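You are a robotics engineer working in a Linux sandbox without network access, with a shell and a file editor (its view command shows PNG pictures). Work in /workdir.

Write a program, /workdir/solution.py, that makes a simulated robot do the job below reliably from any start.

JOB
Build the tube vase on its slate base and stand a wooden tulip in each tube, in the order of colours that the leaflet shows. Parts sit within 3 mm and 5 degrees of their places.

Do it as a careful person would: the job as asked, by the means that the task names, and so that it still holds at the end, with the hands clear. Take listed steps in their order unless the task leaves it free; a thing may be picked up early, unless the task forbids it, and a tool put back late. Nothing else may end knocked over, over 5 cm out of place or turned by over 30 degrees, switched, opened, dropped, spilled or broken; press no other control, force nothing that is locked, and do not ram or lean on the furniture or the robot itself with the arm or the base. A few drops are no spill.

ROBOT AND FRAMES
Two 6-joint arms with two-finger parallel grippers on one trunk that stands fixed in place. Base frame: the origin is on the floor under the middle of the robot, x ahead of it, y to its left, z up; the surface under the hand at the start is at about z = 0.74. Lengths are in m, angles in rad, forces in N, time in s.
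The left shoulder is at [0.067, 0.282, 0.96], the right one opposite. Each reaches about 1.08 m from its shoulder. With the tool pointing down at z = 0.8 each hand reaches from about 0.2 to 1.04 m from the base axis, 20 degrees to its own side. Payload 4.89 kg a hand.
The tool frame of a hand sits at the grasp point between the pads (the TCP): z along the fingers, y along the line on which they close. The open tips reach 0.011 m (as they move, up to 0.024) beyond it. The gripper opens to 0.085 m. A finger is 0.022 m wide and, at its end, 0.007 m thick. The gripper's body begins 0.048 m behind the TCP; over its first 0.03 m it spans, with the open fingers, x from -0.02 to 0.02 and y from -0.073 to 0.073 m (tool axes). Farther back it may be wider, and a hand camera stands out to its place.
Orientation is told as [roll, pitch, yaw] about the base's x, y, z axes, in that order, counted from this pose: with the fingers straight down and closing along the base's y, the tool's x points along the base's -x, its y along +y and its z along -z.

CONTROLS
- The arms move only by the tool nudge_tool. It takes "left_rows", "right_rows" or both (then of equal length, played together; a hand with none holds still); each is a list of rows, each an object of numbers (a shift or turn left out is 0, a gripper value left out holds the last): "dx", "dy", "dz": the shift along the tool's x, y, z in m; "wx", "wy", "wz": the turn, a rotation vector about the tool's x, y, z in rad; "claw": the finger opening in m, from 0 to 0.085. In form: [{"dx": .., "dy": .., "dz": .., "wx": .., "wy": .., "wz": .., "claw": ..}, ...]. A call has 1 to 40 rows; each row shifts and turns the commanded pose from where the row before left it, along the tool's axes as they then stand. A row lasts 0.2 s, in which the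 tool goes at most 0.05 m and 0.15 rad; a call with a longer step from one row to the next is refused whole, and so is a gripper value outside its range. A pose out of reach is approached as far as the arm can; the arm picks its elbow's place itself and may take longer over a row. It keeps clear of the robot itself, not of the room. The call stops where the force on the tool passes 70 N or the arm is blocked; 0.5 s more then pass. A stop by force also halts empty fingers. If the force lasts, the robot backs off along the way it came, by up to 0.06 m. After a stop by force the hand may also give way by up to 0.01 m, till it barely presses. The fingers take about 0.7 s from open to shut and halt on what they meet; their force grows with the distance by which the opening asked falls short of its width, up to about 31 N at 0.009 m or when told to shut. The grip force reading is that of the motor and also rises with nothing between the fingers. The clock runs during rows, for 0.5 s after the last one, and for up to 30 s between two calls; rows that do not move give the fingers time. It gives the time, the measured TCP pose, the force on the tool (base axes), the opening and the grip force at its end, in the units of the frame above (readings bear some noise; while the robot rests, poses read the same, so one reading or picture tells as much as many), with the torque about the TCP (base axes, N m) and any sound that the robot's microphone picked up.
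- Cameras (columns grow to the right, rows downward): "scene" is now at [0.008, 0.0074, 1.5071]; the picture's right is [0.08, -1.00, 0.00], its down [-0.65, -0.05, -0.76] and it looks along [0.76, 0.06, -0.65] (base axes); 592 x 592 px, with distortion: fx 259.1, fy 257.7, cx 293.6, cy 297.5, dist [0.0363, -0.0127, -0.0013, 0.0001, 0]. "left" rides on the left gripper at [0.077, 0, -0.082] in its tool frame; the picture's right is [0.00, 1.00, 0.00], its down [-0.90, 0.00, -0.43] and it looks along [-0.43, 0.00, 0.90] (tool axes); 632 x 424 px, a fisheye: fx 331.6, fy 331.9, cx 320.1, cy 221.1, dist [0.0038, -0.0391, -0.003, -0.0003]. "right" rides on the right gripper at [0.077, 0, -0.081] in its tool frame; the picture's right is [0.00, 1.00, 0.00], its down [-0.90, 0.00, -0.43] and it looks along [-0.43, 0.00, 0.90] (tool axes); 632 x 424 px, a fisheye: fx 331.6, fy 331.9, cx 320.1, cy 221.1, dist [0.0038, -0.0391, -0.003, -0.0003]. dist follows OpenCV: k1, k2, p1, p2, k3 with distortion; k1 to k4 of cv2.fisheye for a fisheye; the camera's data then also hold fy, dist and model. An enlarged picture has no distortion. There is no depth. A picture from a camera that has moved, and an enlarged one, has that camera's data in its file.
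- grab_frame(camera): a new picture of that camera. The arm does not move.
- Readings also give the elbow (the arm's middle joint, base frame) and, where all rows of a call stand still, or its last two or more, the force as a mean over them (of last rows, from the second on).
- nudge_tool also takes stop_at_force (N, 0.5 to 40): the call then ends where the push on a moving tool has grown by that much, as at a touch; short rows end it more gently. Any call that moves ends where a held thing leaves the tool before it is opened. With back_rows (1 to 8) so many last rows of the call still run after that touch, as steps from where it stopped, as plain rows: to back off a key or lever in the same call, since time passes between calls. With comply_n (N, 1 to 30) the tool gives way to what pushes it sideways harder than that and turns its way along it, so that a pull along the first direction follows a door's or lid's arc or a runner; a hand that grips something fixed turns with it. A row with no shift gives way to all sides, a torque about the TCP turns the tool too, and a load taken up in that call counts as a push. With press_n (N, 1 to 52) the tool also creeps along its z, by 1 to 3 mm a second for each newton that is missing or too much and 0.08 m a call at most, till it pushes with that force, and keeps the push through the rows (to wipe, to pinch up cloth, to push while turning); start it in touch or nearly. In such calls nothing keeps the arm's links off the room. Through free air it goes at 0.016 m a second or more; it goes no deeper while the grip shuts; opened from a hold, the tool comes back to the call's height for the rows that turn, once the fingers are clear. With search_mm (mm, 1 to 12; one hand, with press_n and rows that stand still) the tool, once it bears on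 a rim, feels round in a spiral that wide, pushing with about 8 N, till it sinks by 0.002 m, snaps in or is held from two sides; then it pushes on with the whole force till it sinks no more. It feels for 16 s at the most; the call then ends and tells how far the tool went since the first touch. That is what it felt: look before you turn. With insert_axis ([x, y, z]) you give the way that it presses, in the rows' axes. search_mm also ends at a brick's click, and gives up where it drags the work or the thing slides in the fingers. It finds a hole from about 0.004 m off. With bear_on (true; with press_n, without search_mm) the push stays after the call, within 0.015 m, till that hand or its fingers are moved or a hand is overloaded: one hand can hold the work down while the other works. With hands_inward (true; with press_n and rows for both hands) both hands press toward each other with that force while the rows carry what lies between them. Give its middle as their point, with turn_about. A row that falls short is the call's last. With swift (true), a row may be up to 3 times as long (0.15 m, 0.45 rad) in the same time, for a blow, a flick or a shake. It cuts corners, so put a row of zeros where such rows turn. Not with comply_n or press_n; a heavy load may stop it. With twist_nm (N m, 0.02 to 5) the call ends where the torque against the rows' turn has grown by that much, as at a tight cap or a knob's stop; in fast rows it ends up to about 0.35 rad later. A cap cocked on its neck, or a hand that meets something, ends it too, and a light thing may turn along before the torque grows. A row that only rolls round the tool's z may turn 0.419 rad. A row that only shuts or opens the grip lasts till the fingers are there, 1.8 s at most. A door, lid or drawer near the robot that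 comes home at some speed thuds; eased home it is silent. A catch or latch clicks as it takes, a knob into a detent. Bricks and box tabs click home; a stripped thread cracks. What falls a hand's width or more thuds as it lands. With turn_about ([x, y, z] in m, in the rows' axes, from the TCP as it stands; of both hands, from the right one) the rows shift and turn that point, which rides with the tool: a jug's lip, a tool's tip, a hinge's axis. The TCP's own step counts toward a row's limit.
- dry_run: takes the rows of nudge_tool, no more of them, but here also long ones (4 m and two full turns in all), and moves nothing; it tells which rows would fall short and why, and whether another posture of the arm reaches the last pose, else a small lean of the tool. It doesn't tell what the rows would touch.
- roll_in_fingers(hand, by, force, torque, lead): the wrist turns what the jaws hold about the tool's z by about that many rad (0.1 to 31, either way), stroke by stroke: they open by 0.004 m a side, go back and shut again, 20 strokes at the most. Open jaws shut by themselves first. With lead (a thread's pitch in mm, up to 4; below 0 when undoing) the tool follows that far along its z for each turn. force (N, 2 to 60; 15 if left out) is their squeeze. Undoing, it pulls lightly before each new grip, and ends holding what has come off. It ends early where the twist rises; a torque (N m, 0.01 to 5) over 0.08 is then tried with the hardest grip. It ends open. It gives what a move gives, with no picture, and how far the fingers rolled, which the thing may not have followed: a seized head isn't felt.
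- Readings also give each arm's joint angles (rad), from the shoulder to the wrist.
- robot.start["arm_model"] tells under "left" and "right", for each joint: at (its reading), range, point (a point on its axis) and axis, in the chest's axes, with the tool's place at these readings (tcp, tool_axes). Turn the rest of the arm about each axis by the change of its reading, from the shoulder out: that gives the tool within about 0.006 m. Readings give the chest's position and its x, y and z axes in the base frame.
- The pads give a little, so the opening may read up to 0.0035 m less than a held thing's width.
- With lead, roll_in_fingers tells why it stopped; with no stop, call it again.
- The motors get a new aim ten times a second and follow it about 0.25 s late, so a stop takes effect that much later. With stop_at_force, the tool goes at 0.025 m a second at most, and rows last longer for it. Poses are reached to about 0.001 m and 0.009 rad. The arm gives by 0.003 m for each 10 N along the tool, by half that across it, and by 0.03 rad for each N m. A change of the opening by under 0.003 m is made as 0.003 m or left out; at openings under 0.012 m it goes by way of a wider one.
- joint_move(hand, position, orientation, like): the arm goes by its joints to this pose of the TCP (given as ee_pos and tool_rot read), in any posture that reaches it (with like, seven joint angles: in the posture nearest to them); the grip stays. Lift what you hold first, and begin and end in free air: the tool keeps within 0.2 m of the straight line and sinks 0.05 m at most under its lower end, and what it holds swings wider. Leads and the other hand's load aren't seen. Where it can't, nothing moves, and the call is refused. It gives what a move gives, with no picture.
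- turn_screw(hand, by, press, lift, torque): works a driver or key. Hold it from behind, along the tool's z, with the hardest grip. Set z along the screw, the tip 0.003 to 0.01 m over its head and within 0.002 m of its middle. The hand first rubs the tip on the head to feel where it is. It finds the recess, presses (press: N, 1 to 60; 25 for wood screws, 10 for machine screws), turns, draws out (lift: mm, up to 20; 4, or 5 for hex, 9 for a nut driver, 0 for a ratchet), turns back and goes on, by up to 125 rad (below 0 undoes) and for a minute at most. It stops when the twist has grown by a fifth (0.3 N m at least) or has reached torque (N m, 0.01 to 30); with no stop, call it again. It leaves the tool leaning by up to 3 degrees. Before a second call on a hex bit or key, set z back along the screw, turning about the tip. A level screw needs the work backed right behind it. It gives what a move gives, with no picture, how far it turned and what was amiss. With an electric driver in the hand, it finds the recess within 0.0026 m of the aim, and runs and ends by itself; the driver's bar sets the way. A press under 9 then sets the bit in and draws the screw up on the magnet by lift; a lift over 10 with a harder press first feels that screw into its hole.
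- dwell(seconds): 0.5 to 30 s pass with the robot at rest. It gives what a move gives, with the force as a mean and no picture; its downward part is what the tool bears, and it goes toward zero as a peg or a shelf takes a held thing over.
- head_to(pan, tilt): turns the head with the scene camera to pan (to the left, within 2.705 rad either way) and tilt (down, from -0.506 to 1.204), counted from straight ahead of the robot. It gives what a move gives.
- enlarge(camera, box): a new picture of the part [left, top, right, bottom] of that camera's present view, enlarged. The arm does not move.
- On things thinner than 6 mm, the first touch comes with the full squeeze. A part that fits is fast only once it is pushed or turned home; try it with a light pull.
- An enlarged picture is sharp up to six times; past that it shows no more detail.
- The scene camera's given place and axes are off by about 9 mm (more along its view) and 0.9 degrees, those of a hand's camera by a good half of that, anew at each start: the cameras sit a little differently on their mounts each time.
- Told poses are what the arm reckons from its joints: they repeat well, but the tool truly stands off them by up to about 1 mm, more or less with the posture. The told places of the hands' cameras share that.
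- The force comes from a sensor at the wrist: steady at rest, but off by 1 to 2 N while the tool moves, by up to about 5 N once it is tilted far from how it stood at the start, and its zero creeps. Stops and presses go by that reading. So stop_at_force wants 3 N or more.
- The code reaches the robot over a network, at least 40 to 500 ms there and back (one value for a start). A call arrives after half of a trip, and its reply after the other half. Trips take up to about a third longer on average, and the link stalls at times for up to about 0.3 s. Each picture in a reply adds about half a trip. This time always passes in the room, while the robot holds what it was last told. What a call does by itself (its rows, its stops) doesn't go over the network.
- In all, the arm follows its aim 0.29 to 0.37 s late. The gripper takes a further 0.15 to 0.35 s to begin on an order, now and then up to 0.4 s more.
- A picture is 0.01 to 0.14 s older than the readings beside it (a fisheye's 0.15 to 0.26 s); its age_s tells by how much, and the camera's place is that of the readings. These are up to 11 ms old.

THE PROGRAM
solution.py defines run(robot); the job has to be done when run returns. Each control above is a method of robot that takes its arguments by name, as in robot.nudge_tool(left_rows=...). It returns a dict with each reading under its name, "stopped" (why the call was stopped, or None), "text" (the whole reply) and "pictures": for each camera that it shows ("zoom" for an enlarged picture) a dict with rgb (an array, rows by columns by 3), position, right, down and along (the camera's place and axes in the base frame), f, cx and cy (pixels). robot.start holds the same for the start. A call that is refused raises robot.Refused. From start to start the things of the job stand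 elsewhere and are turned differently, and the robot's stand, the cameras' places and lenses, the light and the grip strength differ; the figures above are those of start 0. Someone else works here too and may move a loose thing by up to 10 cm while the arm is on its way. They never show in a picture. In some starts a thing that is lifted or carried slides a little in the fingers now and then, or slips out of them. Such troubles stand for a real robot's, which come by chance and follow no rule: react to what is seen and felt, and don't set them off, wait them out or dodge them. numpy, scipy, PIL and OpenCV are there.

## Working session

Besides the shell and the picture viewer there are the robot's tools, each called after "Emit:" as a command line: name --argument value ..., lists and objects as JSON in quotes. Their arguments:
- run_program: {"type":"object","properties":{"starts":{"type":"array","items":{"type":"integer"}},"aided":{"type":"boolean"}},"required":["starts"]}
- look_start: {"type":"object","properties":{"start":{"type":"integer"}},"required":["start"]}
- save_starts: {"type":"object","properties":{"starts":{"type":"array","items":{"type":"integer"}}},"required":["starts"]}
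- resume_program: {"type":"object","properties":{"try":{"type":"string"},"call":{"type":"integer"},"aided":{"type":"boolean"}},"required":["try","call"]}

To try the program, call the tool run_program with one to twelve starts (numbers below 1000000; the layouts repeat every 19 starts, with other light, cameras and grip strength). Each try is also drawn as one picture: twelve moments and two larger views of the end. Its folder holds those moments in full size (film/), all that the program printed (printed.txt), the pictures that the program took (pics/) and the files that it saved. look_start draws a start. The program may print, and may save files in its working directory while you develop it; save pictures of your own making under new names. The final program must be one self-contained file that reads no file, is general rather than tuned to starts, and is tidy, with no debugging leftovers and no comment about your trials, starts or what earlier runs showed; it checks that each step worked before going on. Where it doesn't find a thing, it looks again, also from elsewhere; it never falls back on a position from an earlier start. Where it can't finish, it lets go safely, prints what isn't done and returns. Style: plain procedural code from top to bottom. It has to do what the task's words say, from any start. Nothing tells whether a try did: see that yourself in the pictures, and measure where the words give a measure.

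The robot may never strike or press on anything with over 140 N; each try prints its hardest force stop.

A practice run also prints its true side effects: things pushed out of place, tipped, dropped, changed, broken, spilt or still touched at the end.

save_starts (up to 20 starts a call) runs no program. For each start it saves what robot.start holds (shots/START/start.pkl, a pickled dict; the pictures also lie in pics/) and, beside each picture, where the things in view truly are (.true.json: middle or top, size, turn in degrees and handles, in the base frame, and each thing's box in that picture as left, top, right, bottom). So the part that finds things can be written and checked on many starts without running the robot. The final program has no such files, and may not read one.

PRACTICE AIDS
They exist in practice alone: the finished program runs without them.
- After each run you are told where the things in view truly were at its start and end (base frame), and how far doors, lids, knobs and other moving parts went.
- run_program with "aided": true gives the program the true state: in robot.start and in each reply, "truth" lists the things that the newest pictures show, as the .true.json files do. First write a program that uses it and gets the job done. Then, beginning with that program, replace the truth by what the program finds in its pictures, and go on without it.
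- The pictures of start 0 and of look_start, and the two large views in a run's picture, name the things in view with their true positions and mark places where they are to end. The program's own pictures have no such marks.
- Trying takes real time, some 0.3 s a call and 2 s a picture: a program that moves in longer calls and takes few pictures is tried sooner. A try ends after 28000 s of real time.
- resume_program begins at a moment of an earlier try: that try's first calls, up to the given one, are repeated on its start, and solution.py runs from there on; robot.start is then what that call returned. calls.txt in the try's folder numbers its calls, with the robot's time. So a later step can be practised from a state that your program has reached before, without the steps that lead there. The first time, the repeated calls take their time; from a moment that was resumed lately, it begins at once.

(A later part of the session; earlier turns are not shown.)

```bash
cd /workdir && cat src/30_vision.py src/40_motion.py
```

```text
# ---------------------------------------------------------------------------------------------
# Pictures
# ---------------------------------------------------------------------------------------------

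def told_pose(picture):
    pose = shift(*picture["position"])
    u, _, v = np.linalg.svd(np.array([picture["right"], picture["down"], picture["along"]]).T)
    pose[:3, :3] = u @ v
    return pose


def camera_pose(picture):
    """Where the camera truly was: its told pose, corrected for how it sits on its mount."""
    return picture["told"] @ state["correction"][picture["camera"]]


def to_pixels(picture, points):
    local = apply(inverse(camera_pose(picture)), points)
    return local[..., :2] / np.maximum(local[..., 2:], 1e-3) * picture["f"] + (picture["cx"], picture["cy"])


def in_view(picture, pixels, border=3):
    return ((pixels > border) & (pixels < np.array(picture["rgb"].shape[1::-1]) - 1 - border)).all(axis=-1)


def sample(image, pixels):
    """The image's values at any array of pixel places; zero outside it."""
    flat = pixels.reshape(-1, 2).astype(np.float32)
    grid = np.pad(flat, ((0, -len(flat) % 1024), (0, 0))).reshape(-1, 1024, 2)
    values = cv2.remap(image, grid, None, cv2.INTER_LINEAR).reshape(-1, *image.shape[2:])
    return values[:len(flat)].reshape(pixels.shape[:-1] + image.shape[2:])


def photograph(camera, points):
    """An enlarged picture that takes in these points."""
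    if camera == "scene":
        lens, pose = state["scene view"], told_pose(state["scene view"])
    else:
        lens, pose = state["robot"].start["pictures"][camera], tool_pose(camera) @ state["mount"][camera]
    local = apply(inverse(pose @ state["correction"][camera]), points)
    radius = np.hypot(local[:, 0], local[:, 1]) + 1e-9
    off_axis = np.arctan2(radius, local[:, 2])
    spread = np.tan(np.minimum(off_axis, 1.2)) if camera == "scene" else off_axis
    pixels = local[:, :2] * (spread / radius)[:, None] * lens["f"] + (lens["cx"], lens["cy"])
    size = np.array(lens["rgb"].shape[1::-1])
    low = np.clip(pixels.min(axis=0), 0, size - 40)
    high = np.clip(pixels.max(axis=0), low + 40, size)
    picture = state["robot"].enlarge(camera=camera, box=[int(v) for v in (*low, *high)])["pictures"]["zoom"]
    picture.update(camera=camera, told=told_pose(picture), cover=covering_boxes(camera))
    if camera != "scene":
        picture["tool"] = picture["told"] @ inverse(state["mount"][camera])
    picture["image"] = cv2.GaussianBlur(picture["rgb"].astype(np.float32), (0, 0), 0.7)
    return picture


def around(middle, radius):
    """Six points at this distance round a place."""
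    return np.asarray(middle) + radius * np.vstack([np.eye(3), -np.eye(3)])


def corners_of(kind, pose, margin=0.0):
    boxes = SHAPES[kind]["boxes"]
    halves = boxes[:, 3:6] + boxes[:, 6:] * (1, 1, 0) + margin
    signs = np.array(list(itertools.product((-1, 1), repeat=3)))
    return apply(pose, (boxes[:, None, :3] + halves[:, None] * signs).reshape(-1, 3))


def placed_boxes(kind, pose):
    """A thing's bulk as a list of (pose, half sizes, rounding)."""
    return [(pose @ shift(*box[:3]), box[3:6], box[6]) for box in SHAPES[kind]["boxes"]]


def covering_boxes(camera):
    """Both grippers and arms as they now stand, for what they hide from this camera."""
    boxes = []
    for hand in HANDS:
        tool, gap = tool_pose(hand), finger_gap(hand)
        tips = finger_reach(gap)
        for side in (-1, 1):
            boxes.append((tool @ shift(0, side * (gap / 2 + 0.004), tips - 0.019), np.array([0.012, 0.0055, 0.021]), 0))
            boxes.append((tool @ shift(0, side * (gap / 2 + 0.016), tips - 0.05), np.array([0.015, 0.018, 0.016]), 0))
        boxes.append((tool @ shift(z=-0.075), np.array([0.02, 0.045 + gap / 3, 0.026]), 0))
        if hand != camera:
            boxes.append((tool @ shift(z=-0.16), np.array([0.0, 0.0, 0.075]), 0.05))
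            boxes.append((tool @ shift(0.07, 0, -0.097), np.array([0.035, 0.018, 0.022]), 0))
            boxes += [(shift(*ball[:3]), np.full(3, 0.048), 0) for ball in arm_balls(hand, tool[None])[0][0]]
    return boxes


def hidden(eye, points, boxes):
    """Which of the points lie behind one of the boxes, seen from the eye."""
    result = np.zeros(len(points), bool)
    for pose, half, rounding in boxes:
        back = inverse(pose)
        half = half + np.array([0.7, 0.7, 0.0]) * rounding - 0.0004
        start = apply(back, eye)
        rays = apply(back, points) - start + 1e-9
        first, second = (-half - start) / rays, (half - start) / rays
        enter, leave = np.minimum(first, second).max(axis=1), np.maximum(first, second).min(axis=1)
        result |= (enter < leave) & (enter < 1) & (leave > 0)
    return result


def edges_facing(kind, eye):
    """The edge points of a shape that can be seen from an eye in its own frame."""
    shape = SHAPES[kind]
    edges = shape["edges"]
    for ends, side in itertools.product(shape.get("profile", ()), (-1, 1)):
        bearing = np.arctan2(eye[1], eye[0]) + side * np.arccos(min(1.0, ends[0][0] / np.hypot(eye[0], eye[1])))
        flank = [(radius * np.cos(bearing), radius * np.sin(bearing), z) for radius, z in ends]
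        edges = np.vstack([edges, line(*flank, 0.002, 0.001)])
    if shape.get("clear"):
        return edges
    return edges[~hidden(eye, edges[:, :3], placed_boxes(kind, np.eye(4)))]


def visible_edges(picture, kind, pose, cover=()):
    """Points and directions, in the base frame, of a thing's edges that this picture should show."""
    eye = camera_pose(picture)[:3, 3]
    edges = edges_facing(kind, apply(inverse(pose), eye))
    points, directions = apply(pose, edges[:, :3]), edges[:, 3:] @ pose[:3, :3].T
    keep = in_view(picture, to_pixels(picture, points)) & ~hidden(eye, points, picture["cover"] + list(cover))
    return points[keep], directions[keep]


# ---------------------------------------------------------------------------------------------
# Matching a shape to pictures
# ---------------------------------------------------------------------------------------------

def edge_field(image, blur):
    """The direction of the edges as (cos, sin) of twice their angle; faint edges count almost as strong ones."""
    lifted = np.sqrt(image + 6.0)
    dx = cv2.Sobel(lifted, cv2.CV_32F, 1, 0) / 8
    dy = cv2.Sobel(lifted, cv2.CV_32F, 0, 1) / 8
    xx, yy, xy = (dx * dx).sum(axis=2), (dy * dy).sum(axis=2), (dx * dy).sum(axis=2)
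    strength = xx + yy
    field = np.dstack([yy - xx, -2 * xy]) / (strength + max(0.004, 6 * np.median(strength)))[..., None]
    return cv2.GaussianBlur(field, (0, 0), blur) - cv2.GaussianBlur(field, (0, 0), 2.5 * blur + 2)


def likeness(picture, kind, guess, poses, tolerance, cover=()):
    """For each of many poses near a guess, how well the shape's edges lie on the picture's."""
    points, directions = visible_edges(picture, kind, guess, cover)
    if len(points) < 20:
        return np.zeros(len(poses))
    pick = slice(None, None, 1 + len(points) // 220)
    points, directions = points[pick].astype(np.float32), directions[pick].astype(np.float32)
    distance = np.median(apply(inverse(camera_pose(picture)), points)[:, 2])
    blur = round(max(0.8, tolerance * picture["f"] / distance) * 2) / 2
    if ("field", blur) not in picture:
        picture["field", blur] = edge_field(picture["image"], blur)
    scores = []
    for batch in np.array_split(poses, 1 + len(poses) // 2000):
        to_camera = (inverse(camera_pose(picture)) @ batch @ inverse(guess)).astype(np.float32)
        axes = to_camera[:, :3, :3].transpose(0, 2, 1)
        local, along = points @ axes + to_camera[:, None, :3, 3], directions @ axes
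        flat = local[..., :2] / np.maximum(local[..., 2:], 1e-3)
        x, y = np.moveaxis(along[..., :2] - flat * along[..., 2:], -1, 0)
        field = sample(picture["field", blur], flat * picture["f"] + (picture["cx"], picture["cy"]))
        scores.append(((field[..., 0] * (x * x - y * y) + field[..., 1] * 2 * x * y) / (x * x + y * y + 1e-9)).mean(axis=1))
    return np.concatenate(scores)


def search(pictures, kind, pose, pivot, ranges, tolerance, cover=()):
    """The best of a grid of poses round `pose`; `ranges` gives the reach along and about the pivot's axes."""
    lever = np.linalg.norm(corners_of(kind, inverse(pivot) @ pose), axis=1).max()
    steps = 1.6 * tolerance * np.array([1, 1, 1, 1 / lever, 1 / lever, 1 / lever])
    axes = [np.arange(-int(r / s), int(r / s) + 1) * s for r, s in zip(ranges, steps)]
    twists = np.stack(np.meshgrid(*axes, indexing="ij"), axis=-1).reshape(-1, 6)
    moves = np.tile(np.eye(4), (len(twists), 1, 1))
    moves[:, :3, 3], moves[:, :3, :3] = twists[:, :3], Rotation.from_rotvec(twists[:, 3:]).as_matrix()
    poses = pivot @ moves @ inverse(pivot) @ pose
    scores = sum(likeness(picture, kind, pose, poses, tolerance, cover) for picture in pictures)
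    return poses[np.argmax(scores)]


def edge_offsets(picture, kind, pose, reach, cover):
    """For each visible edge point: the point, the way across the edge, and how far the pictured edge lies that way."""
    points, directions = visible_edges(picture, kind, pose, cover)
    if len(points) < 10:
        return np.zeros((0, 3)), np.zeros((0, 3)), np.zeros(0), np.zeros(0)
    camera = camera_pose(picture)
    local, along = apply(inverse(camera), points), directions @ camera[:3, :3]
    flat = local[:, :2] / local[:, 2:]
    tangent = unit(along[:, :2] - flat * along[:, 2:])
    normal = tangent[:, ::-1] * (-1, 1)
    pixel_size = local[:, 2] / picture["f"]
    span = max(1.5, reach / np.median(pixel_size))
    across = np.arange(-np.ceil(span) - 1.5, np.ceil(span) + 1.6, 0.5)
    places = (flat * picture["f"] + (picture["cx"], picture["cy"]))[:, None] + across[:, None] * normal[:, None]
    profile = np.sqrt(sum(sample(picture["image"], places + o * tangent[:, None]) for o in (-2, -1, 0, 1, 2)) / 5 + 6)
    slope = np.linalg.norm(profile[:, 2:] - profile[:, :-2], axis=2)
    before, here, after, across = slope[:, :-2], slope[:, 1:-1], slope[:, 2:], across[2:-2]
    merit = here * (here >= before) * (here > after) * np.exp(-0.5 * (across / span) ** 2)
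    best = np.arange(len(points)), merit.argmax(axis=1)
    found = across[best[1]] + 0.25 * (before - after)[best] / np.minimum((before - 2 * here + after)[best], -1e-6)
    trust = (merit[best] > 0) * here[best] ** 2 / (here[best] ** 2 + 0.1 ** 2)
    ways = unit(np.c_[normal, -(normal * flat).sum(axis=1)])
    offsets = np.where(trust > 0, found, 0) * pixel_size * np.hypot(ways[:, 0], ways[:, 1])
    return points, ways @ camera[:3, :3].T, offsets, trust


def refine(pictures, kind, pose, pivot, slack, cover=(), reaches=(0.003, 0.002, 0.0013, 0.001, 0.001)):
    """Fits the pose to the edges; `slack` is how far it may stray along and about the pivot's axes.

    Gives the pose, the share of the edges that it explains, and the fit's information matrix.
    """
    back, total = inverse(pivot), np.zeros(6)
    stiffness = np.diag(1 / np.maximum(slack, 1e-6) ** 2)
    share, information = 0.0, np.zeros((6, 6))
    for reach in reaches:
        parts = [edge_offsets(picture, kind, pose, reach, cover) for picture in pictures]
        points, ways, offsets, trust = (np.concatenate(part) for part in zip(*parts))
        if len(points) < 20:
            return pose, 0.0, information
        ways = ways @ pivot[:3, :3]
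        jacobian = np.hstack([ways, np.cross(apply(back, points), ways)])
        change = np.zeros(6)
        for scale in (reach / 2, reach / 3, reach / 3):
            weights = trust / (1 + ((offsets - jacobian @ change) / scale) ** 2) / 0.001 ** 2
            information = jacobian.T @ (jacobian * weights[:, None])
            change = np.linalg.solve(information + stiffness, jacobian.T @ (weights * offsets) - stiffness @ total)
        total += change
        pose = pivot @ step_of(change) @ back @ pose
        share = np.mean(trust * (np.abs(offsets - jacobian @ change) < 0.0006))
    return pose, share, information


def top_view(picture, middle, height, radius, cell):
    """The level plane at this height, as seen from above, with x along the rows and y along the columns."""
    offsets = np.arange(-int(radius / cell), int(radius / cell) + 1) * cell
    x, y = np.meshgrid(middle[0] + offsets, middle[1] + offsets, indexing="ij")
    points = np.dstack([x, y, np.full_like(x, height)])
    pixels = to_pixels(picture, points)
    fineness = cell * picture["f"] / np.linalg.norm(camera_pose(picture)[:3, 3] - (*middle[:2], height))
    image = cv2.GaussianBlur(picture["image"], (0, 0), max(0.3, 0.35 * fineness))
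    return sample(image, pixels), in_view(picture, pixels), points


def scan(picture, kind, middle, radius, skip=()):
    """The likeliest pose of a flat part within `radius` of a place, turned any way, but not on the `skip` boxes."""
    shape, cell = SHAPES[kind], 0.002
    edges = shape["edges"][np.abs(shape["edges"][:, 2] - shape["height"]) < 1e-6]
    image, inside, points = top_view(picture, middle, state["table"] + shape["height"], radius + 0.17, cell)
    field = edge_field(np.where(inside[..., None], image, np.median(image[inside], axis=0)), 0.9)
    eye = camera_pose(picture)[:3, 3]
    free = ~hidden(eye, 2 * points.reshape(-1, 3) - eye, skip).reshape(inside.shape)
    field *= cv2.erode((inside & free).astype(np.float32), np.ones((5, 5)))[..., None]
    size = (cv2.getOptimalDFTSize(len(field)),) * 2
    spectra = [np.fft.rfft2(field[..., k], size) for k in range(2)]
    near = np.linalg.norm(points[..., :2] - middle[:2], axis=2) < radius
    best = (-1.0, None)
    for yaw in np.radians(np.arange(-90, 270 if kind == "block" else 90, 2)):
        spin = turn(z=yaw)
        cells = tuple(np.round(apply(spin, edges[:, :3])[:, :2] / cell).astype(int).T)
        along = edges[:, 3:] @ spin[:3, :3].T
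        total = 0
        for spectrum, values in zip(spectra, (along[:, 1] ** 2 - along[:, 0] ** 2, 2 * along[:, 0] * along[:, 1])):
            pattern = np.zeros(size, np.float32)
            np.add.at(pattern, cells, values / len(edges))
            total = total + spectrum * np.conj(np.fft.rfft2(pattern))
        scores = np.fft.irfft2(total, size)[:len(field), :len(field)] * near
        at = np.unravel_index(scores.argmax(), scores.shape)
        if scores[at] > best[0]:
            best = (scores[at], shift(*points[at][:2], state["table"]) @ spin)
    return best[1], best[0]


# ---------------------------------------------------------------------------------------------
# The arms: reach and clearance
# ---------------------------------------------------------------------------------------------

UPPER_ARM, FOREARM, WRIST_OFFSET, WRIST_LINK, TOOL_LENGTH = 0.425, 0.392, 0.1333, 0.1, 0.242
MAX_SPAN = 0.807        # from the shoulder to the forearm's end, with the elbow still a little bent


def tool_pose(hand):
    pose = shift(*state["readings"][hand + "_ee_pos"])
    pose[:3, :3] = Rotation.from_euler("xyz", state["readings"][hand + "_tool_rot"]).as_matrix()
    return pose @ DOWN


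def finger_gap(hand):
    return state["readings"][hand + "_finger_gap"]


def finger_reach(gap):
    """How far the tips stand out beyond the tool's point; they swing forward as they close."""
    return np.sqrt(0.0575 ** 2 - (gap / 2 - 0.0057) ** 2) - 0.033


def gripper_balls(gap):
    """The gripper and its camera as balls (x, y, z, radius) in the tool's frame, with some room added."""
    half, tips = gap / 2, finger_reach(gap)
    balls = [(0, 0, z, 0.048) for z in (-0.105, -0.14, -0.175, -0.21)] + [(0.083, 0, -0.093, 0.033), (0.055, 0, -0.11, 0.024)]
    for x, y in itertools.product((-1, 1), repeat=2):
        balls += [(x * 0.007, y * (half + 0.004), tips - z, 0.0048) for z in (0.004, 0.012, 0.02, 0.028, 0.035)]
        balls += [(x * 0.005, y * (half + 0.011), tips - 0.04, 0.014), (x * 0.005, y * (half + 0.021), tips - 0.054, 0.015),
                  (x * 0.008, y * (half / 2 + 0.008), -0.06, 0.016), (x * 0.005, y * (0.05 + half / 4), -0.066, 0.019),
                  (x * 0.005, y * (0.046 + half / 4), -0.088, 0.021)]
    return np.array(balls)


def part_balls(kind):
    """A part's bulk as balls in its own frame."""
    balls = []
    for *middle, a, b, c, rounding in SHAPES[kind]["boxes"]:
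        half = np.array([a + rounding, b + rounding, c])
        radius = half.min()
        axes = [np.linspace(radius - h, h - radius, 1 + int(np.ceil((h - radius) / 0.011 - 1e-6))) for h in half]
        balls += [(*(np.array(middle) + at), radius + 0.001) for at in itertools.product(*axes)]
    return np.array(balls)


def arm_balls(hand, poses):
    """For each tool pose, the arm as balls, and the strain of that posture: 0 is easy, 1 is at a limit."""
    shoulder, fingers = state["shoulder"][hand], poses[:, :3, 2]
    wrist = poses[:, :3, 3] - TOOL_LENGTH * fingers
    x, y, _ = (wrist - shoulder).T
    pan = np.arctan2(y, x) + SIDE[hand] * np.arcsin(np.minimum(1, WRIST_OFFSET / np.hypot(x, y)))
    across = np.c_[-np.sin(pan), np.cos(pan), np.zeros(len(pan))]
    link = unit(np.cross(fingers, across))
    bend = wrist - WRIST_LINK * link
    end = bend + SIDE[hand] * WRIST_OFFSET * across
    span = np.linalg.norm(end - shoulder, axis=1, keepdims=True)
    toward = (end - shoulder) / span
    part = np.minimum((span ** 2 + UPPER_ARM ** 2 - FOREARM ** 2) / (2 * span), UPPER_ARM)
    elbow = shoulder + part * toward + np.sqrt(UPPER_ARM ** 2 - part ** 2) * np.cross(toward, across)
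    roll = np.arccos(np.clip(-(poses[:, :3, 0] * link).sum(axis=1), -1, 1))
    strain = np.max([(span[:, 0] - 0.76) / (MAX_SPAN - 0.76), (0.36 - span[:, 0]) / 0.08, (roll - 2.0) / 0.7,
                     (np.abs((fingers * across).sum(axis=1)) - 0.7) / 0.2, (-link[:, 2] - 0.6) / 0.25, np.zeros(len(pan))], axis=0)
    centres = [wrist, wrist - 0.015 * fingers, (wrist + bend) / 2, bend - 0.015 * link, (bend + end) / 2, end + SIDE[hand] * 0.008 * across]
    centres += [end + k * (elbow - end) for k in (0.15, 0.3, 0.45, 0.6, 0.8, 1.0)]
    return np.concatenate([np.stack(centres, axis=1), np.full((len(pan), len(centres), 1), 0.062)], axis=2), strain


def obstacles(ignore=(), arm=None):
    """The room, the things on the table and perhaps an arm, as boxes to keep clear of."""
    table = state["table"] + (0.0 if state["surveyed"] else 0.16)
    boxes = [(shift(1.1, -0.5, table - 0.2), np.array([0.65, 1.5, 0.2]), 0),
             (shift(0.5, state["left bound"] + 0.2, 1.0), np.array([1.5, 0.2, 1.0]), 0), *state["backdrop"]]
    for name, thing in state["things"].items():
        if name not in ignore and thing["pose"] is not None:
            sway = 0.012 if thing["kind"] == "tulip" and name in state["places"] else 0.0
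            boxes += [(pose, half, rounding + sway * rounding / 0.016) for pose, half, rounding in placed_boxes(thing["kind"], thing["pose"])]
    if arm:
        boxes += [(tool_pose(arm) @ shift(0.015, 0, -0.1), np.array([0.115, 0.1, 0.15]), 0)]
        boxes += [(shift(*ball[:3]), np.array([0, 0, 0.08]), 0.085) for ball in arm_balls(arm, tool_pose(arm)[None])[0][0]]
    return [np.array(column) for column in zip(*boxes)]


def gaps_to(centres, radii, boxes):
    """The gaps between balls and boxes, with the boxes along the first axis."""
    poses, halves, roundings = boxes
    outside = np.maximum(np.abs((centres.reshape(-1, 3) - poses[:, None, :3, 3]) @ poses[:, :3, :3]) - halves[:, None], 0)
    level = np.maximum(np.hypot(outside[..., 0], outside[..., 1]) - roundings[:, None], 0)
    return np.hypot(level, outside[..., 2]).reshape(len(poses), *centres.shape[:-1]) - radii


def crowding(hand, poses, balls, boxes, room=0.015):
    """A cost for passing through these tool poses: infinite if one is out of reach or touches something."""
    poses = np.asarray(poses)
    arm, strain = arm_balls(hand, poses)
    if strain.max() > 1:
        return np.inf
    carried = balls[:, :3] @ poses[:, :3, :3].transpose(0, 2, 1) + poses[:, None, :3, 3]
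    cost = strain.max() ** 2
    for centres, radii, space in ((carried, balls[:, 3], room), (arm[..., :3], arm[0, :, 3], 0.03)):
        middles = centres.mean(axis=1)
        spread = (np.linalg.norm(centres - middles[:, None], axis=2) + radii).max()
        near = gaps_to(middles, spread, boxes).min(axis=1) < space
        gaps = gaps_to(centres, radii, [column[near] for column in boxes]).min(axis=2)
        if (gaps < 0).any():
            return np.inf
        tight = np.maximum(0, 1 - gaps / space) ** 2
        cost += (tight.max(axis=1) + tight.mean(axis=1)).sum() / 2
    return cost


# ---------------------------------------------------------------------------------------------
# The arms: moves
# ---------------------------------------------------------------------------------------------

def lean_and_spin(pose):
    fingers = pose[:3, 2]
    lean = unit(np.array([fingers[1], -fingers[0], 0.0])) * np.arccos(np.clip(-fingers[2], -1, 1))
    return lean, yaw_of(turn(*-lean) @ pose @ DOWN)


def between(start, goal, shares):
    """Poses along the straight way; the spin never goes round by the back, where the wrist has its stop."""
    shares = np.asarray(shares, float)[:, None]
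    (lean_0, spin_0), (lean_1, spin_1) = lean_and_spin(start), lean_and_spin(goal)
    leans = Rotation.from_rotvec(lean_0 + shares * (lean_1 - lean_0))
    spins = Rotation.from_rotvec((spin_0 + shares * (spin_1 - spin_0)) * np.array([0, 0, 1]))
    poses = np.tile(np.eye(4), (len(shares), 1, 1))
    poses[:, :3, :3] = (leans * spins).as_matrix() @ DOWN[:3, :3]
    poses[:, :3, 3] = start[:3, 3] + shares * (goal[:3, 3] - start[:3, 3])
    return poses


def angle_between(start, goal):
    (lean_0, spin_0), (lean_1, spin_1) = lean_and_spin(start), lean_and_spin(goal)
    lean, spin = np.linalg.norm(lean_1 - lean_0), abs(spin_1 - spin_0)
    return np.sqrt(lean ** 2 + spin ** 2 + 1.5 * lean * spin)


def way_through(stops, spacing=0.015):
    """Closely spaced poses on the way through these stops."""
    counts = [2 + int(max(apart(a, b), 0.15 * angle_between(a, b)) / spacing) for a, b in zip(stops, stops[1:])]
    return np.concatenate([between(a, b, np.linspace(0, 1, n)) for a, b, n in zip(stops, stops[1:], counts)])


def play(hand, poses, rest=1, gap=None, **options):
    """Sends the tool through these poses, a row for each. Gives True if no stop ended the move."""
    rows = []
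    for before, after in zip([state["aim"][hand], *poses], poses):
        rows.append(dict(zip(("dx", "dy", "dz", "wx", "wy", "wz"), map(float, twist_of(inverse(before) @ after)))))
    rows += [{"dx": 0.0} for _ in range(rest)]
    if gap is not None:
        rows[0]["claw"] = float(gap)
    for first in range(0, len(rows), 40):
        state["readings"] = state["robot"].nudge_tool(**{hand + "_rows": rows[first:first + 40]}, **options)
        if state["readings"]["stopped"]:
            state["aim"][hand] = tool_pose(hand)
            return False
    if len(poses):
        state["aim"][hand] = poses[-1]
    return True


def miss_of(hand, goal):
    miss = twist_of(inverse(goal) @ tool_pose(hand))
    return np.linalg.norm(miss[:3]), np.linalg.norm(miss[3:])


def move(hand, stops, gap=None, pace=1.0):
    """Moves through free air by straight lines, easing in and out of each stop."""
    poses = []
    for start, goal in zip([state["aim"][hand], *stops], stops):
        count = 1 + int(1.6 * max(apart(start, goal) / 0.048, angle_between(start, goal) / 0.14) / pace)
        times = np.arange(1, count + 1) / count
        poses += list(between(start, goal, times - 0.6 * np.sin(2 * np.pi * times) / (2 * np.pi)))
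    if not play(hand, poses, gap=gap):
        raise Trouble(f"the {hand} hand was stopped: {state['readings']['stopped']}")
    distance, angle = miss_of(hand, stops[-1])
    if distance > 0.003 or angle > 0.02:
        state["aim"][hand] = tool_pose(hand)
        log('astray', distance, angle)
    if distance > 0.015 or angle > 0.08:
        raise Trouble(f"the {hand} hand fell short of where it was sent")


def settle(hand, goal):
    """Moves a short way, and works off what the readings show to be left."""
    for attempt in range(4):
        move(hand, [goal], pace=0.6)
        distance, angle = miss_of(hand, goal)
        if distance < 0.0004 and angle < 0.003:
            return
        if attempt < 3:
            state["aim"][hand] = tool_pose(hand)


def feel(hand, poses, force):
    """Creeps through these poses. Gives True if it got to the last without being pushed back by this force."""
    return play(hand, poses, rest=0, stop_at_force=force)


def set_fingers(hand, gap):
    play(hand, [], rest=3, gap=gap)


def carried_balls(hand, gap=None):
    """The gripper's balls together with those of what it holds."""
    balls = gripper_balls(max(finger_gap(hand), gap or 0.0))
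    if state["held"][hand]:
        name, hold = state["held"][hand]
        load = part_balls(state["things"][name]["kind"])
        balls = np.vstack([balls, np.c_[apply(hold, load[:, :3]), load[:, 3]]])
    return balls


def route(hand, goal, gap=None):
    """The stops of the best free way to the goal: straight, or up, over and down. None if there is none."""
    start, balls, boxes = state["aim"][hand], carried_balls(hand, gap), obstacles(arm=OTHER[hand])
    ways = [[goal]]
    top = max(start[2, 3], goal[2, 3])
    for rise, pull_start, pull_goal in itertools.product((0.0, 0.04, 0.09, 0.15, 0.21), (0.0, 0.06, 0.14), (0.0, 0.06, 0.14)):
        vias = []
        for pose, pull in ((start, pull_start), (goal, pull_goal)):
            inward = pull * unit(state["shoulder"][hand][:2] - pose[:2, 3])
            vias.append(shift(*inward, top + rise - pose[2, 3]) @ pose)
        ways.append([via for via, end in zip(vias, (start, goal)) if apart(via, end) > 0.001] + [goal])
    best, least = None, np.inf
    lengths = [sum(apart(a, b) + 0.03 for a, b in zip([start, *way], way)) for way in ways]
    for index in np.argsort(lengths):
        if 2 * lengths[index] >= least:
            break
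        poses = way_through([start, *ways[index]], 0.02)
        away = np.linalg.norm(poses[:, :3, 3] - start[:3, 3], axis=1) > 0.012
        away[-1] = True
        cost = 2 * lengths[index] + crowding(hand, poses[away], balls, boxes, room=0.03)
        if cost < least:
            best, least = ways[index], cost
    return best


def travel(hand, goal, gap=None):
    stops = route(hand, goal, gap)
    if stops is None:
        raise Trouble(f"the {hand} hand has no free way to {np.round(goal[:3, 3], 3)}")
    move(hand, stops, gap, 0.8 if state["held"][hand] else 1.0)


def park(hand):
    """Takes the hand back to where it overlooks the table and hides none of it from the scene camera."""
    shoulder = state["shoulder"][hand]
    place, heading, lean = {"left": ((0.38, -0.13, 0.5), -0.3, 0.3), "right": ((0.36, -0.08, 0.36), 0.7, 0.55)}[hand]
    goal = shift(*np.add((*shoulder[:2], state["table"]), place)) @ leaning(heading, lean, heading)
    if apart(goal, state["aim"][hand]) > 0.01:
        travel(hand, goal, None if state["held"][hand] else 0.085)


def view(hand, target, distance, heading=0.0, lean=0.0, spin=0.0):
    """Brings the hand's camera to look at a place, leaning further outward where the reach asks for it."""
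    outward = unit(np.asarray(target[:2]) - state["shoulder"][hand][:2])
    for extra, farther in itertools.product((0.0, 0.15, 0.3, 0.45, 0.6, 0.8), (0.0, 0.05)):
        x, y = lean * np.array([np.cos(heading), np.sin(heading)]) + extra * outward
        pose = leaning(np.arctan2(y, x), np.hypot(x, y), spin)
        eye = state["mount"][hand][:3, 3] + (distance + farther) * unit(np.array([-0.2, 0.0, 1.0]))
        pose[:3, 3] = target - pose[:3, :3] @ eye
        if crowding(hand, [pose], gripper_balls(0.085), obstacles(arm=OTHER[hand])) < 0.9:
            stops = route(hand, pose, 0.085)
            if stops is not None:
                move(hand, stops, 0.085)
                return True
    return False
```

```bash
cd /workdir && cat src/50_survey.py src/55_finders.py src/58_stock.py
```

```text
# ---------------------------------------------------------------------------------------------
# Finding the flat parts and calibrating the cameras on them
# ---------------------------------------------------------------------------------------------

FLAT = ("wide rail", "narrow rail", "slate", "block")
ON_TABLE = np.array([0.02, 0.02, 0.0003, 0.001, 0.001, 0.1])


def pose_of(name):
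    return state["things"][name]["pose"]


def note(name, kind, pose):
    state["things"][name] = {"kind": kind, "pose": pose}


def boxes_of(names):
    return [box for name in names if pose_of(name) is not None
            for box in placed_boxes(state["things"][name]["kind"], pose_of(name))]


def all_but(*names):
    """The boxes of all other things that one cannot see through."""
    return boxes_of(name for name, thing in state["things"].items()
                    if name not in names and not SHAPES[thing["kind"]].get("clear") and thing["kind"] != "rest")


def begin(robot):
    start = robot.start
    state.clear()
    state.update({"robot": robot, "readings": start, "table": 0.74, "things": {}, "surveyed": False,
                  "held": {hand: None for hand in HANDS}, "backdrop": [], "places": {},
                  "correction": {camera: np.eye(4) for camera in ("scene", *HANDS)}})
    state["aim"] = {hand: tool_pose(hand) for hand in HANDS}
    state["mount"] = {hand: inverse(tool_pose(hand)) @ told_pose(start["pictures"][hand]) for hand in HANDS}
    state["shoulder"] = {hand: np.add(start["chest position"], start["arm_model"][hand]["point"][0]) for hand in HANDS}
    arm = arm_balls("left", tool_pose("left")[None])[0][0]
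    state["left bound"] = max(state["shoulder"]["left"][1] + 0.13, (arm[:, 1] + arm[:, 3]).max() + 0.01)


def turn_head(pan, tilt):
    state["robot"].head_to(pan=pan, tilt=tilt)
    state["scene view"] = state["robot"].grab_frame(camera="scene")["pictures"]["scene"]


def find_flat(picture, kind, middle, radius):
    """The pose of a flat part in this picture, or None."""
    others = boxes_of(name for name in FLAT if name != kind and name in state["things"])
    pose, score = scan(picture, kind, middle, radius, others)
    share = refine([picture], kind, pose, pose, np.array([0.01, 0.01, 0.02, 0.01, 0.01, 0.1]), others)[1]
    return pose if score > 0.22 and share > 0.35 else None


def find_flat_parts():
    """A first, rough look for the slate, the rails and the block."""
    middle = np.array([0.75, -0.05, state["table"]])
    for attempt, (aside, width) in enumerate(((0.0, 0.45), (-0.15, 0.4), (0.15, 0.4), (-0.1, 0.0), (0.1, 0.0))):
        place = middle + (0, aside, 0)
        if width:
            picture = photograph("scene", around(place, width) * (1, 1, 0) + (0, 0, place[2]))
        elif view("right", place, 0.45, lean=0.3):
            picture = photograph("right", around(place, 0.35))
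        for kind in FLAT:
            if kind not in state["things"]:
                pose = find_flat(picture, kind, place, 0.42)
                if pose is not None:
                    note(kind, kind, pose)
        if all(kind in state["things"] for kind in FLAT):
            return
    raise Trouble("not found: " + ", ".join(kind for kind in FLAT if kind not in state["things"]))


def sightings_in(picture, rough):
    """The flat parts as this one picture shows them: name, pose before the camera, and weights for its error."""
    found = []
    for name in FLAT:
        pose, cover = pose_of(name), all_but(name)
        if in_view(picture, to_pixels(picture, corners_of(name, pose))).mean() < 0.7:
            continue
        if rough:
            toward = unit(camera_pose(picture)[:3, 3] - pose[:3, 3])
            trials = [shift(*step * toward) @ pose for step in np.arange(-0.018, 0.02, 0.006)]
            trials = [search([picture], name, trial, trial, (0.027, 0.027, 0, 0, 0, 0.05), 0.002, cover) for trial in trials]
            pose = trials[np.argmax(likeness(picture, name, pose, np.array(trials), 0.002, cover))]
        slack = np.array([0.02, 0.02, 0.02, 0.01, 0.02, 0.1] if rough else [0.003, 0.003, 0.003, 0.002, 0.004, 0.01])
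        pose, share, information = refine([picture], name, pose, pose, slack, cover)
        if share > 0.4:
            error = inverse(information + np.eye(6)) + np.diag([0.0004] * 3 + [0.0015] * 3) ** 2
            found.append((picture, name, inverse(camera_pose(picture)) @ pose, np.linalg.cholesky(inverse(error)).T))
    return found


def calibrate(sightings):
    """Solves for how each camera sits on its mount, for the table's height and for the flat parts' poses."""
    cameras = list(state["correction"])

    def unpack(values):
        corrections = {camera: step_of(values[6 * i:6 * i + 6]) for i, camera in enumerate(cameras)}
        poses = {name: shift(x, y, values[18]) @ turn(z=yaw) for name, (x, y, yaw) in zip(FLAT, values[19:].reshape(-1, 3))}
        return corrections, poses

    def misfits(values):
        corrections, poses = unpack(values)
        errors = [weights @ twist_of(inverse(picture["told"] @ corrections[picture["camera"]] @ seen) @ poses[name])
                  for picture, name, seen, weights in sightings]
        usual = np.r_[[0.015] * 3, [0.025] * 3, ([0.008] * 3 + [0.015] * 3) * 2]
        return np.r_[np.ravel(errors), values[:18] / usual, (values[18] - 0.74) / 0.002]

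    values = np.concatenate([twist_of(state["correction"][camera]) for camera in cameras] + [[state["table"]]]
                            + [[*pose_of(name)[:2, 3], yaw_of(pose_of(name))] for name in FLAT])
    for loss in ("soft_l1", "cauchy"):
        values = least_squares(misfits, values, loss=loss, f_scale=2.0, x_scale=0.001).x
    state["correction"], poses = unpack(values)
    state["table"] = values[18]
    for name in FLAT:
        note(name, name, poses[name])
    return np.abs(misfits(values)[:6 * len(sightings)]).reshape(-1, 6).max(axis=1) < 6


def calibration_views(hand):
    """Pictures of the rails and the slate with the wrist turned and leant in different ways."""
    pictures, inward = [], -SIDE[hand] * np.pi / 2
    for distance, heading, lean, spin in ((0.34, 0.0, 0.1, 0.0), (0.3, 0.0, 0.0, inward), (0.36, inward, 0.5, inward),
                                          (0.36, inward, 0.45, -inward), (0.3, 0.0, 0.0, -inward), (0.38, 0.0, 0.6, 0.0)):
        middle = np.mean([pose_of(name)[:3, 3] for name in ("slate", "narrow rail")], axis=0)
        if view(hand, middle, distance, heading, lean, spin):
            near = [name for name in FLAT[:3] if np.linalg.norm(pose_of(name)[:3, 3] - middle) < 0.2]
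            pictures.append(photograph(hand, np.vstack([corners_of(name, pose_of(name), 0.015) for name in near])))
    return pictures
# ---------------------------------------------------------------------------------------------
# Finding the tubes, the uprights, the tulips and the order of the colours
# ---------------------------------------------------------------------------------------------

STANDING = np.array([0.01, 0.01, 0.0004, 0.002, 0.002, 0.1])
LYING = np.array([0.002, 0.01, 0.001, 0.0, 0.003, 0.1])


def patch(middle, depth, width, height):
    """The corners of a box that stands on `middle` and reaches this far ahead, aside and up."""
    return np.array([np.add(middle, (x, y, z)) for x in (-depth, depth) for y in (-width, width) for z in (0, height)])


def glassiness(picture, feet, known):
    """For tubes standing at these feet: how much greener they are than their ground, and how much is in view."""
    tint = np.log((picture["image"][..., 1] + 12) / (picture["image"][..., 0] + 12))
    free = np.ones_like(tint)
    for pose in known:
        outline = to_pixels(picture, apply(pose, SHAPES["tube"]["edges"][:, :3] * (1.15, 1.15, 1)))
        cv2.fillConvexPoly(free, cv2.convexHull(np.clip(outline, -9999, 9999).astype(np.int32)), 0)
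    away = unit((feet - camera_pose(picture)[:3, 3]) * (1, 1, 0))[:, None]
    aside = away[..., [1, 0, 2]] * (1, -1, 0)
    axis = feet[:, None] + np.linspace(0.008, TUBE_LENGTH - 0.008, 10)[:, None] * (0, 0, 1)
    values = [sample(tint, to_pixels(picture, axis + offset * aside)) for offset in (-0.018, -0.006, 0.006, 0.018)]
    contrast = np.minimum(values[1] - values[0], values[2] - values[3]) + 0.5 * (values[1] + values[2] - values[0] - values[3])
    pixels = to_pixels(picture, axis)
    slant = 1 - unit(axis - camera_pose(picture)[:3, 3])[..., 2] ** 2
    seen = in_view(picture, pixels, 20) * sample(free, pixels) * np.minimum(1, slant / 0.35)
    return (np.clip(contrast / 0.2, -0.5, 1) * (np.abs(contrast) < 1) * seen).mean(axis=1), seen.mean(axis=1)


def close_ups(kind, pose, cameras, margin=0.015):
    return [photograph(camera, corners_of(kind, pose, margin)) for camera in cameras]


def find_tubes(pictures, middle, radius, count, known=()):
    """Up to `count` poses of tubes that stand on the table round a place, other than the known ones."""
    offsets = np.arange(-radius, radius, 0.004)
    feet = np.array([(middle[0] + x, middle[1] + y, state["table"]) for x in offsets for y in offsets])
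    found, cover, cameras = [], all_but(), sorted({picture["camera"] for picture in pictures})
    for _ in range(count + 4):
        scores, shares = np.sum([glassiness(picture, feet, [*known, *found]) for picture in pictures], axis=0)
        scores /= shares + 0.3
        guess, score = shift(*feet[scores.argmax()]), scores.max()
        if score < 0.3 or len(found) == count:
            break
        closer = close_ups("tube", guess, cameras, 0.025)
        pose = search(closer, "tube", guess, guess, (0.016, 0.016, 0, 0, 0, 0), 0.001, cover)
        pose, share, _ = refine(closer, "tube", pose, pose, STANDING * (1, 1, 1, 1, 1, 0), cover)
        log('tube', pose[:2, 3], score, share)
        if share > 0.5 and all(apart(pose, other) > 0.024 for other in [*known, *found]):
            found.append(shift(*pose[:2, 3], state["table"]))
        feet = feet[(scores > min(0.1, np.median(scores))) & (np.linalg.norm(feet - guess[:3, 3], axis=1) > 0.02)]
    return found


def find_upright(pictures, name, guess, reach):
    """The pose of a standing upright near the guess, or None."""
    cover = all_but(name)
    pose = search(pictures, "upright", guess, guess, (reach, reach, 0, 0, 0, 0.1), 0.001, cover)
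    pose, share, _ = refine(pictures, "upright", pose, pose, np.array([0.01, 0.01, 0.001, 0.01, 0.005, 0.05]), cover)
    log('upright', pose[:3, 3], twist_of(pose)[3:], share)
    return pose if share > 0.35 else None


def hue_of(colour):
    """A colour as a point in the colour wheel, with the camera's flattening of bright tones undone."""
    hue, saturation, _ = cv2.cvtColor(np.float32([[colour / (262 - colour)]]), cv2.COLOR_RGB2HSV)[0, 0]
    return saturation * np.array([np.cos(np.radians(hue)), np.sin(np.radians(hue))])


def flower_colour(pictures, pose):
    """The colour of a tulip's head where it is darkest, because sunlight washes the colours out."""
    points = apply(pose, np.vstack([ring(0, 0, z, radius)[:, :3] for z in np.arange(0.214, 0.234, 0.002) for radius in (0.006, 0.0115)]))
    colours = np.vstack([sample(picture["image"], to_pixels(picture, points)) for picture in pictures])
    return np.median(colours[np.argsort(colours.sum(axis=1))[:len(colours) // 4]], axis=0)


def lying(foot, heading):
    """The pose of a round part that lies level, with its x upward."""
    return shift(*foot) @ turn(z=heading) @ turn(y=np.pi / 2) @ turn(z=np.pi)


def greenness(image):
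    red, green, blue = np.moveaxis(image + 8, -1, 0)
    return np.clip(np.log(green / np.maximum(red, blue)) / 0.25, 0, 1)


def find_tulips(pictures, middle, radius, height):
    """The poses of the tulips that lie at this height round a place."""
    views = [top_view(picture, middle, height, radius, 0.002) for picture in pictures]
    green, points = np.mean([greenness(image) * inside for image, inside, _ in views], axis=0).astype(np.float32), views[0][2]
    centre, tracks = (len(green) - 1) / 2, []
    for heading in np.arange(-90, 90, 1.5):
        to_image = cv2.getRotationMatrix2D((centre, centre), heading, 1)
        ridge = cv2.blur(cv2.warpAffine(green, to_image, green.shape, flags=cv2.INTER_LINEAR | cv2.WARP_INVERSE_MAP), (3, 80))
        ridge -= np.maximum(np.roll(ridge, 6, axis=1), np.roll(ridge, -6, axis=1))
        tracks.append(cv2.warpAffine(ridge, to_image, green.shape))
    headings, scores = np.radians(np.argmax(tracks, axis=0) * 1.5 - 90), np.max(tracks, axis=0)
    found = []
    while scores.max() > 0.4:
        at = np.unravel_index(scores.argmax(), scores.shape)
        way = np.array([np.cos(headings[at]), np.sin(headings[at]), 0])
        scores[(np.abs((points - points[at]) @ np.cross((0, 0, 1), way)) < 0.02) & (np.abs((points - points[at]) @ way) < 0.2)] = 0
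        track = points[at] + np.arange(-0.2, 0.2, 0.001)[:, None] * way
        profile = sum(greenness(sample(picture["image"], to_pixels(picture, track))) for picture in pictures)
        pivot = shift(*track[np.convolve(profile, np.ones(200), "same").argmax()]) @ turn(z=headings[at])
        fits = [refine(pictures, "tulip", pivot @ lying((-0.1 * np.cos(flip), 0, 0), flip), pivot, LYING, reaches=(0.002, 0.0013, 0.001))
                for flip in (0, np.pi)]
        matches = [sum(likeness(picture, "tulip", fit[0], fit[0][None], 0.001)[0] for picture in pictures) for fit in fits]
        pose, share, _ = fits[np.argmax(matches)]
        log('tulip', apply(pose, (0, 0, 0.1245)), pose[:3, 2], [fit[1] for fit in fits], matches)
        if share > 0.35:
            found.append(pose)
    return found


def find_leaflet(picture, middle):
    guess = shift(*middle)
    pose = search([picture], "leaflet", guess, guess, (0.1, 0.14, 0, 0, 0, 0.14), 0.003)
    slack = np.array([0.02, 0.02, 0.002, 0.005, 0.02, 0.1])
    pose, share, _ = refine([picture], "leaflet", pose, pose, slack, reaches=(0.006, 0.003, 0.002, 0.001))
    log('leaflet', pose[:3, 3], twist_of(pose)[3:], share)
    return pose if share > 0.25 else None


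def read_strip(camera, leaflet):
    """The colours of the five flowers in the leaflet's view from above, from left to right. None if unclear."""
    picture = photograph(camera, apply(leaflet, around(on_leaflet(*STRIP), 0.075)))
    pose, share, _ = refine([picture], "leaflet", leaflet, leaflet, np.array([0.005, 0.005, 0.005, 0.003, 0.003, 0.003]))
    colours = []
    for place in range(-2, 3):
        spot = [on_leaflet(STRIP[0] + place * DOT_PITCH + a, STRIP[1] + b) for a, b in ring(0, 0, 0, 0.002, 12)[:, :2]]
        colours.append(np.median(sample(picture["image"], to_pixels(picture, apply(pose, spot))), axis=0))
    log('strip', share, np.round(colours))
    return colours if share > 0.6 else None
# ---------------------------------------------------------------------------------------------
# Taking stock
# ---------------------------------------------------------------------------------------------

UPRIGHTS = ("first upright", "second upright")
TUBES = tuple(f"tube {number}" for number in range(1, 6))
TULIPS = tuple(f"tulip {number}" for number in range(1, 6))


def calibrate_cameras():
    slate, block = pose_of("slate")[:3, 3], pose_of("block")[:3, 3]
    pictures = [photograph("scene", patch(slate - (0.1, 0, 0), 0.2, 0.2, 0.03)),
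                photograph("scene", patch((slate + block) / 2, 0.2, 0.33, 0.03))]
    for hand in HANDS:
        pictures += calibration_views(hand)
        park(hand)
        pictures.append(photograph(hand, np.vstack([corners_of(name, pose_of(name), 0.02) for name in FLAT])))
    for rough in (True, False, False):
        sightings = [sighting for picture in pictures for sighting in sightings_in(picture, rough)]
        agreed = calibrate(sightings)
    log('calibration', len(agreed), agreed.sum(), state["table"], [twist_of(state["correction"][h]) for h in HANDS])
    for hand in HANDS:
        if sum(good and sighting[0]["camera"] == hand for good, sighting in zip(agreed, sightings)) < 6:
            raise Trouble(f"the {hand} camera's pictures do not agree with each other")


def survey_uprights():
    for name, (x, y) in zip(UPRIGHTS, BLOCK_SLOTS):
        guess = pose_of("block") @ shift(x, y, BLOCK_HEIGHT)
        note(name, "upright", find_upright(close_ups("upright", guess, ("scene", "right")), name, guess, 0.006))


def survey_tubes():
    middle = pose_of("block")[:3, 3] + (0.02, 0.1, 0)
    pictures = [photograph(camera, patch(middle, 0.28, 0.3, TUBE_LENGTH)) for camera in ("scene", *HANDS)]
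    for name, pose in itertools.zip_longest(TUBES, find_tubes(pictures, middle, 0.38, 5)):
        note(name, "tube", pose)


def survey_tulips():
    """Finds the tulips, and numbers them by the tubes that the leaflet shows them in."""
    slate = pose_of("slate")[:3, 3]
    middle = slate + (-0.08, 0.32, 0.029)
    pictures = [photograph(camera, patch(middle, 0.21, 0.21, 0.02)) for camera in ("scene", "left")]
    poses = find_tulips(pictures, middle, 0.27, middle[2])
    leaflet = find_leaflet(photograph("scene", patch(slate + (0.19, 0.2, 0), 0.1, 0.3, 0.28)), slate + (0.13, 0.2, 0))
    note("leaflet", "leaflet", leaflet)
    wanted = read_strip("scene", leaflet)
    colours = [flower_colour(pictures, pose) for pose in poses]
    unlike = np.array([[np.sum((hue_of(dot) - hue_of(colour)) ** 2) for colour in colours] for dot in wanted])
    log('colours', np.round(colours), linear_sum_assignment(unlike)[1], [pose[1, 3] for pose in poses])
    for name, index in zip(TULIPS, linear_sum_assignment(unlike)[1]):
        note(name, "tulip", poses[index])
    middle = np.mean([apply(pose, (0, 0, 0.124)) for pose in poses], axis=0)
    note("rest", "rest", shift(*middle[:2], state["table"]) @ turn(z=np.median([np.arctan2(pose[1, 2], pose[0, 2]) for pose in poses])))
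    state["left bound"] = max(state["left bound"], middle[1] + 0.26)


def set_backdrop():
    """Keeps the arms out of the space behind the farthest part, where other things stand and overhang."""
    far = max([pose_of(name)[0, 3] for name in TUBES if pose_of(name) is not None] + [pose_of("slate")[0, 3] + 0.12])
    state["backdrop"] = [(shift(far + room + 0.2, -0.3, state["table"] + height), np.array([0.2, 0.8, half]), 0)
                         for room, height, half in ((0.04, 0.12, 0.12), (0.01, 0.285, 0.045))]


def survey():
    for hand in HANDS:
        park(hand)
    turn_head(0.0, 0.65)
    find_flat_parts()
    calibrate_cameras()
    survey_uprights()
    survey_tubes()
    survey_tulips()
    set_backdrop()
    state["surveyed"] = True
```

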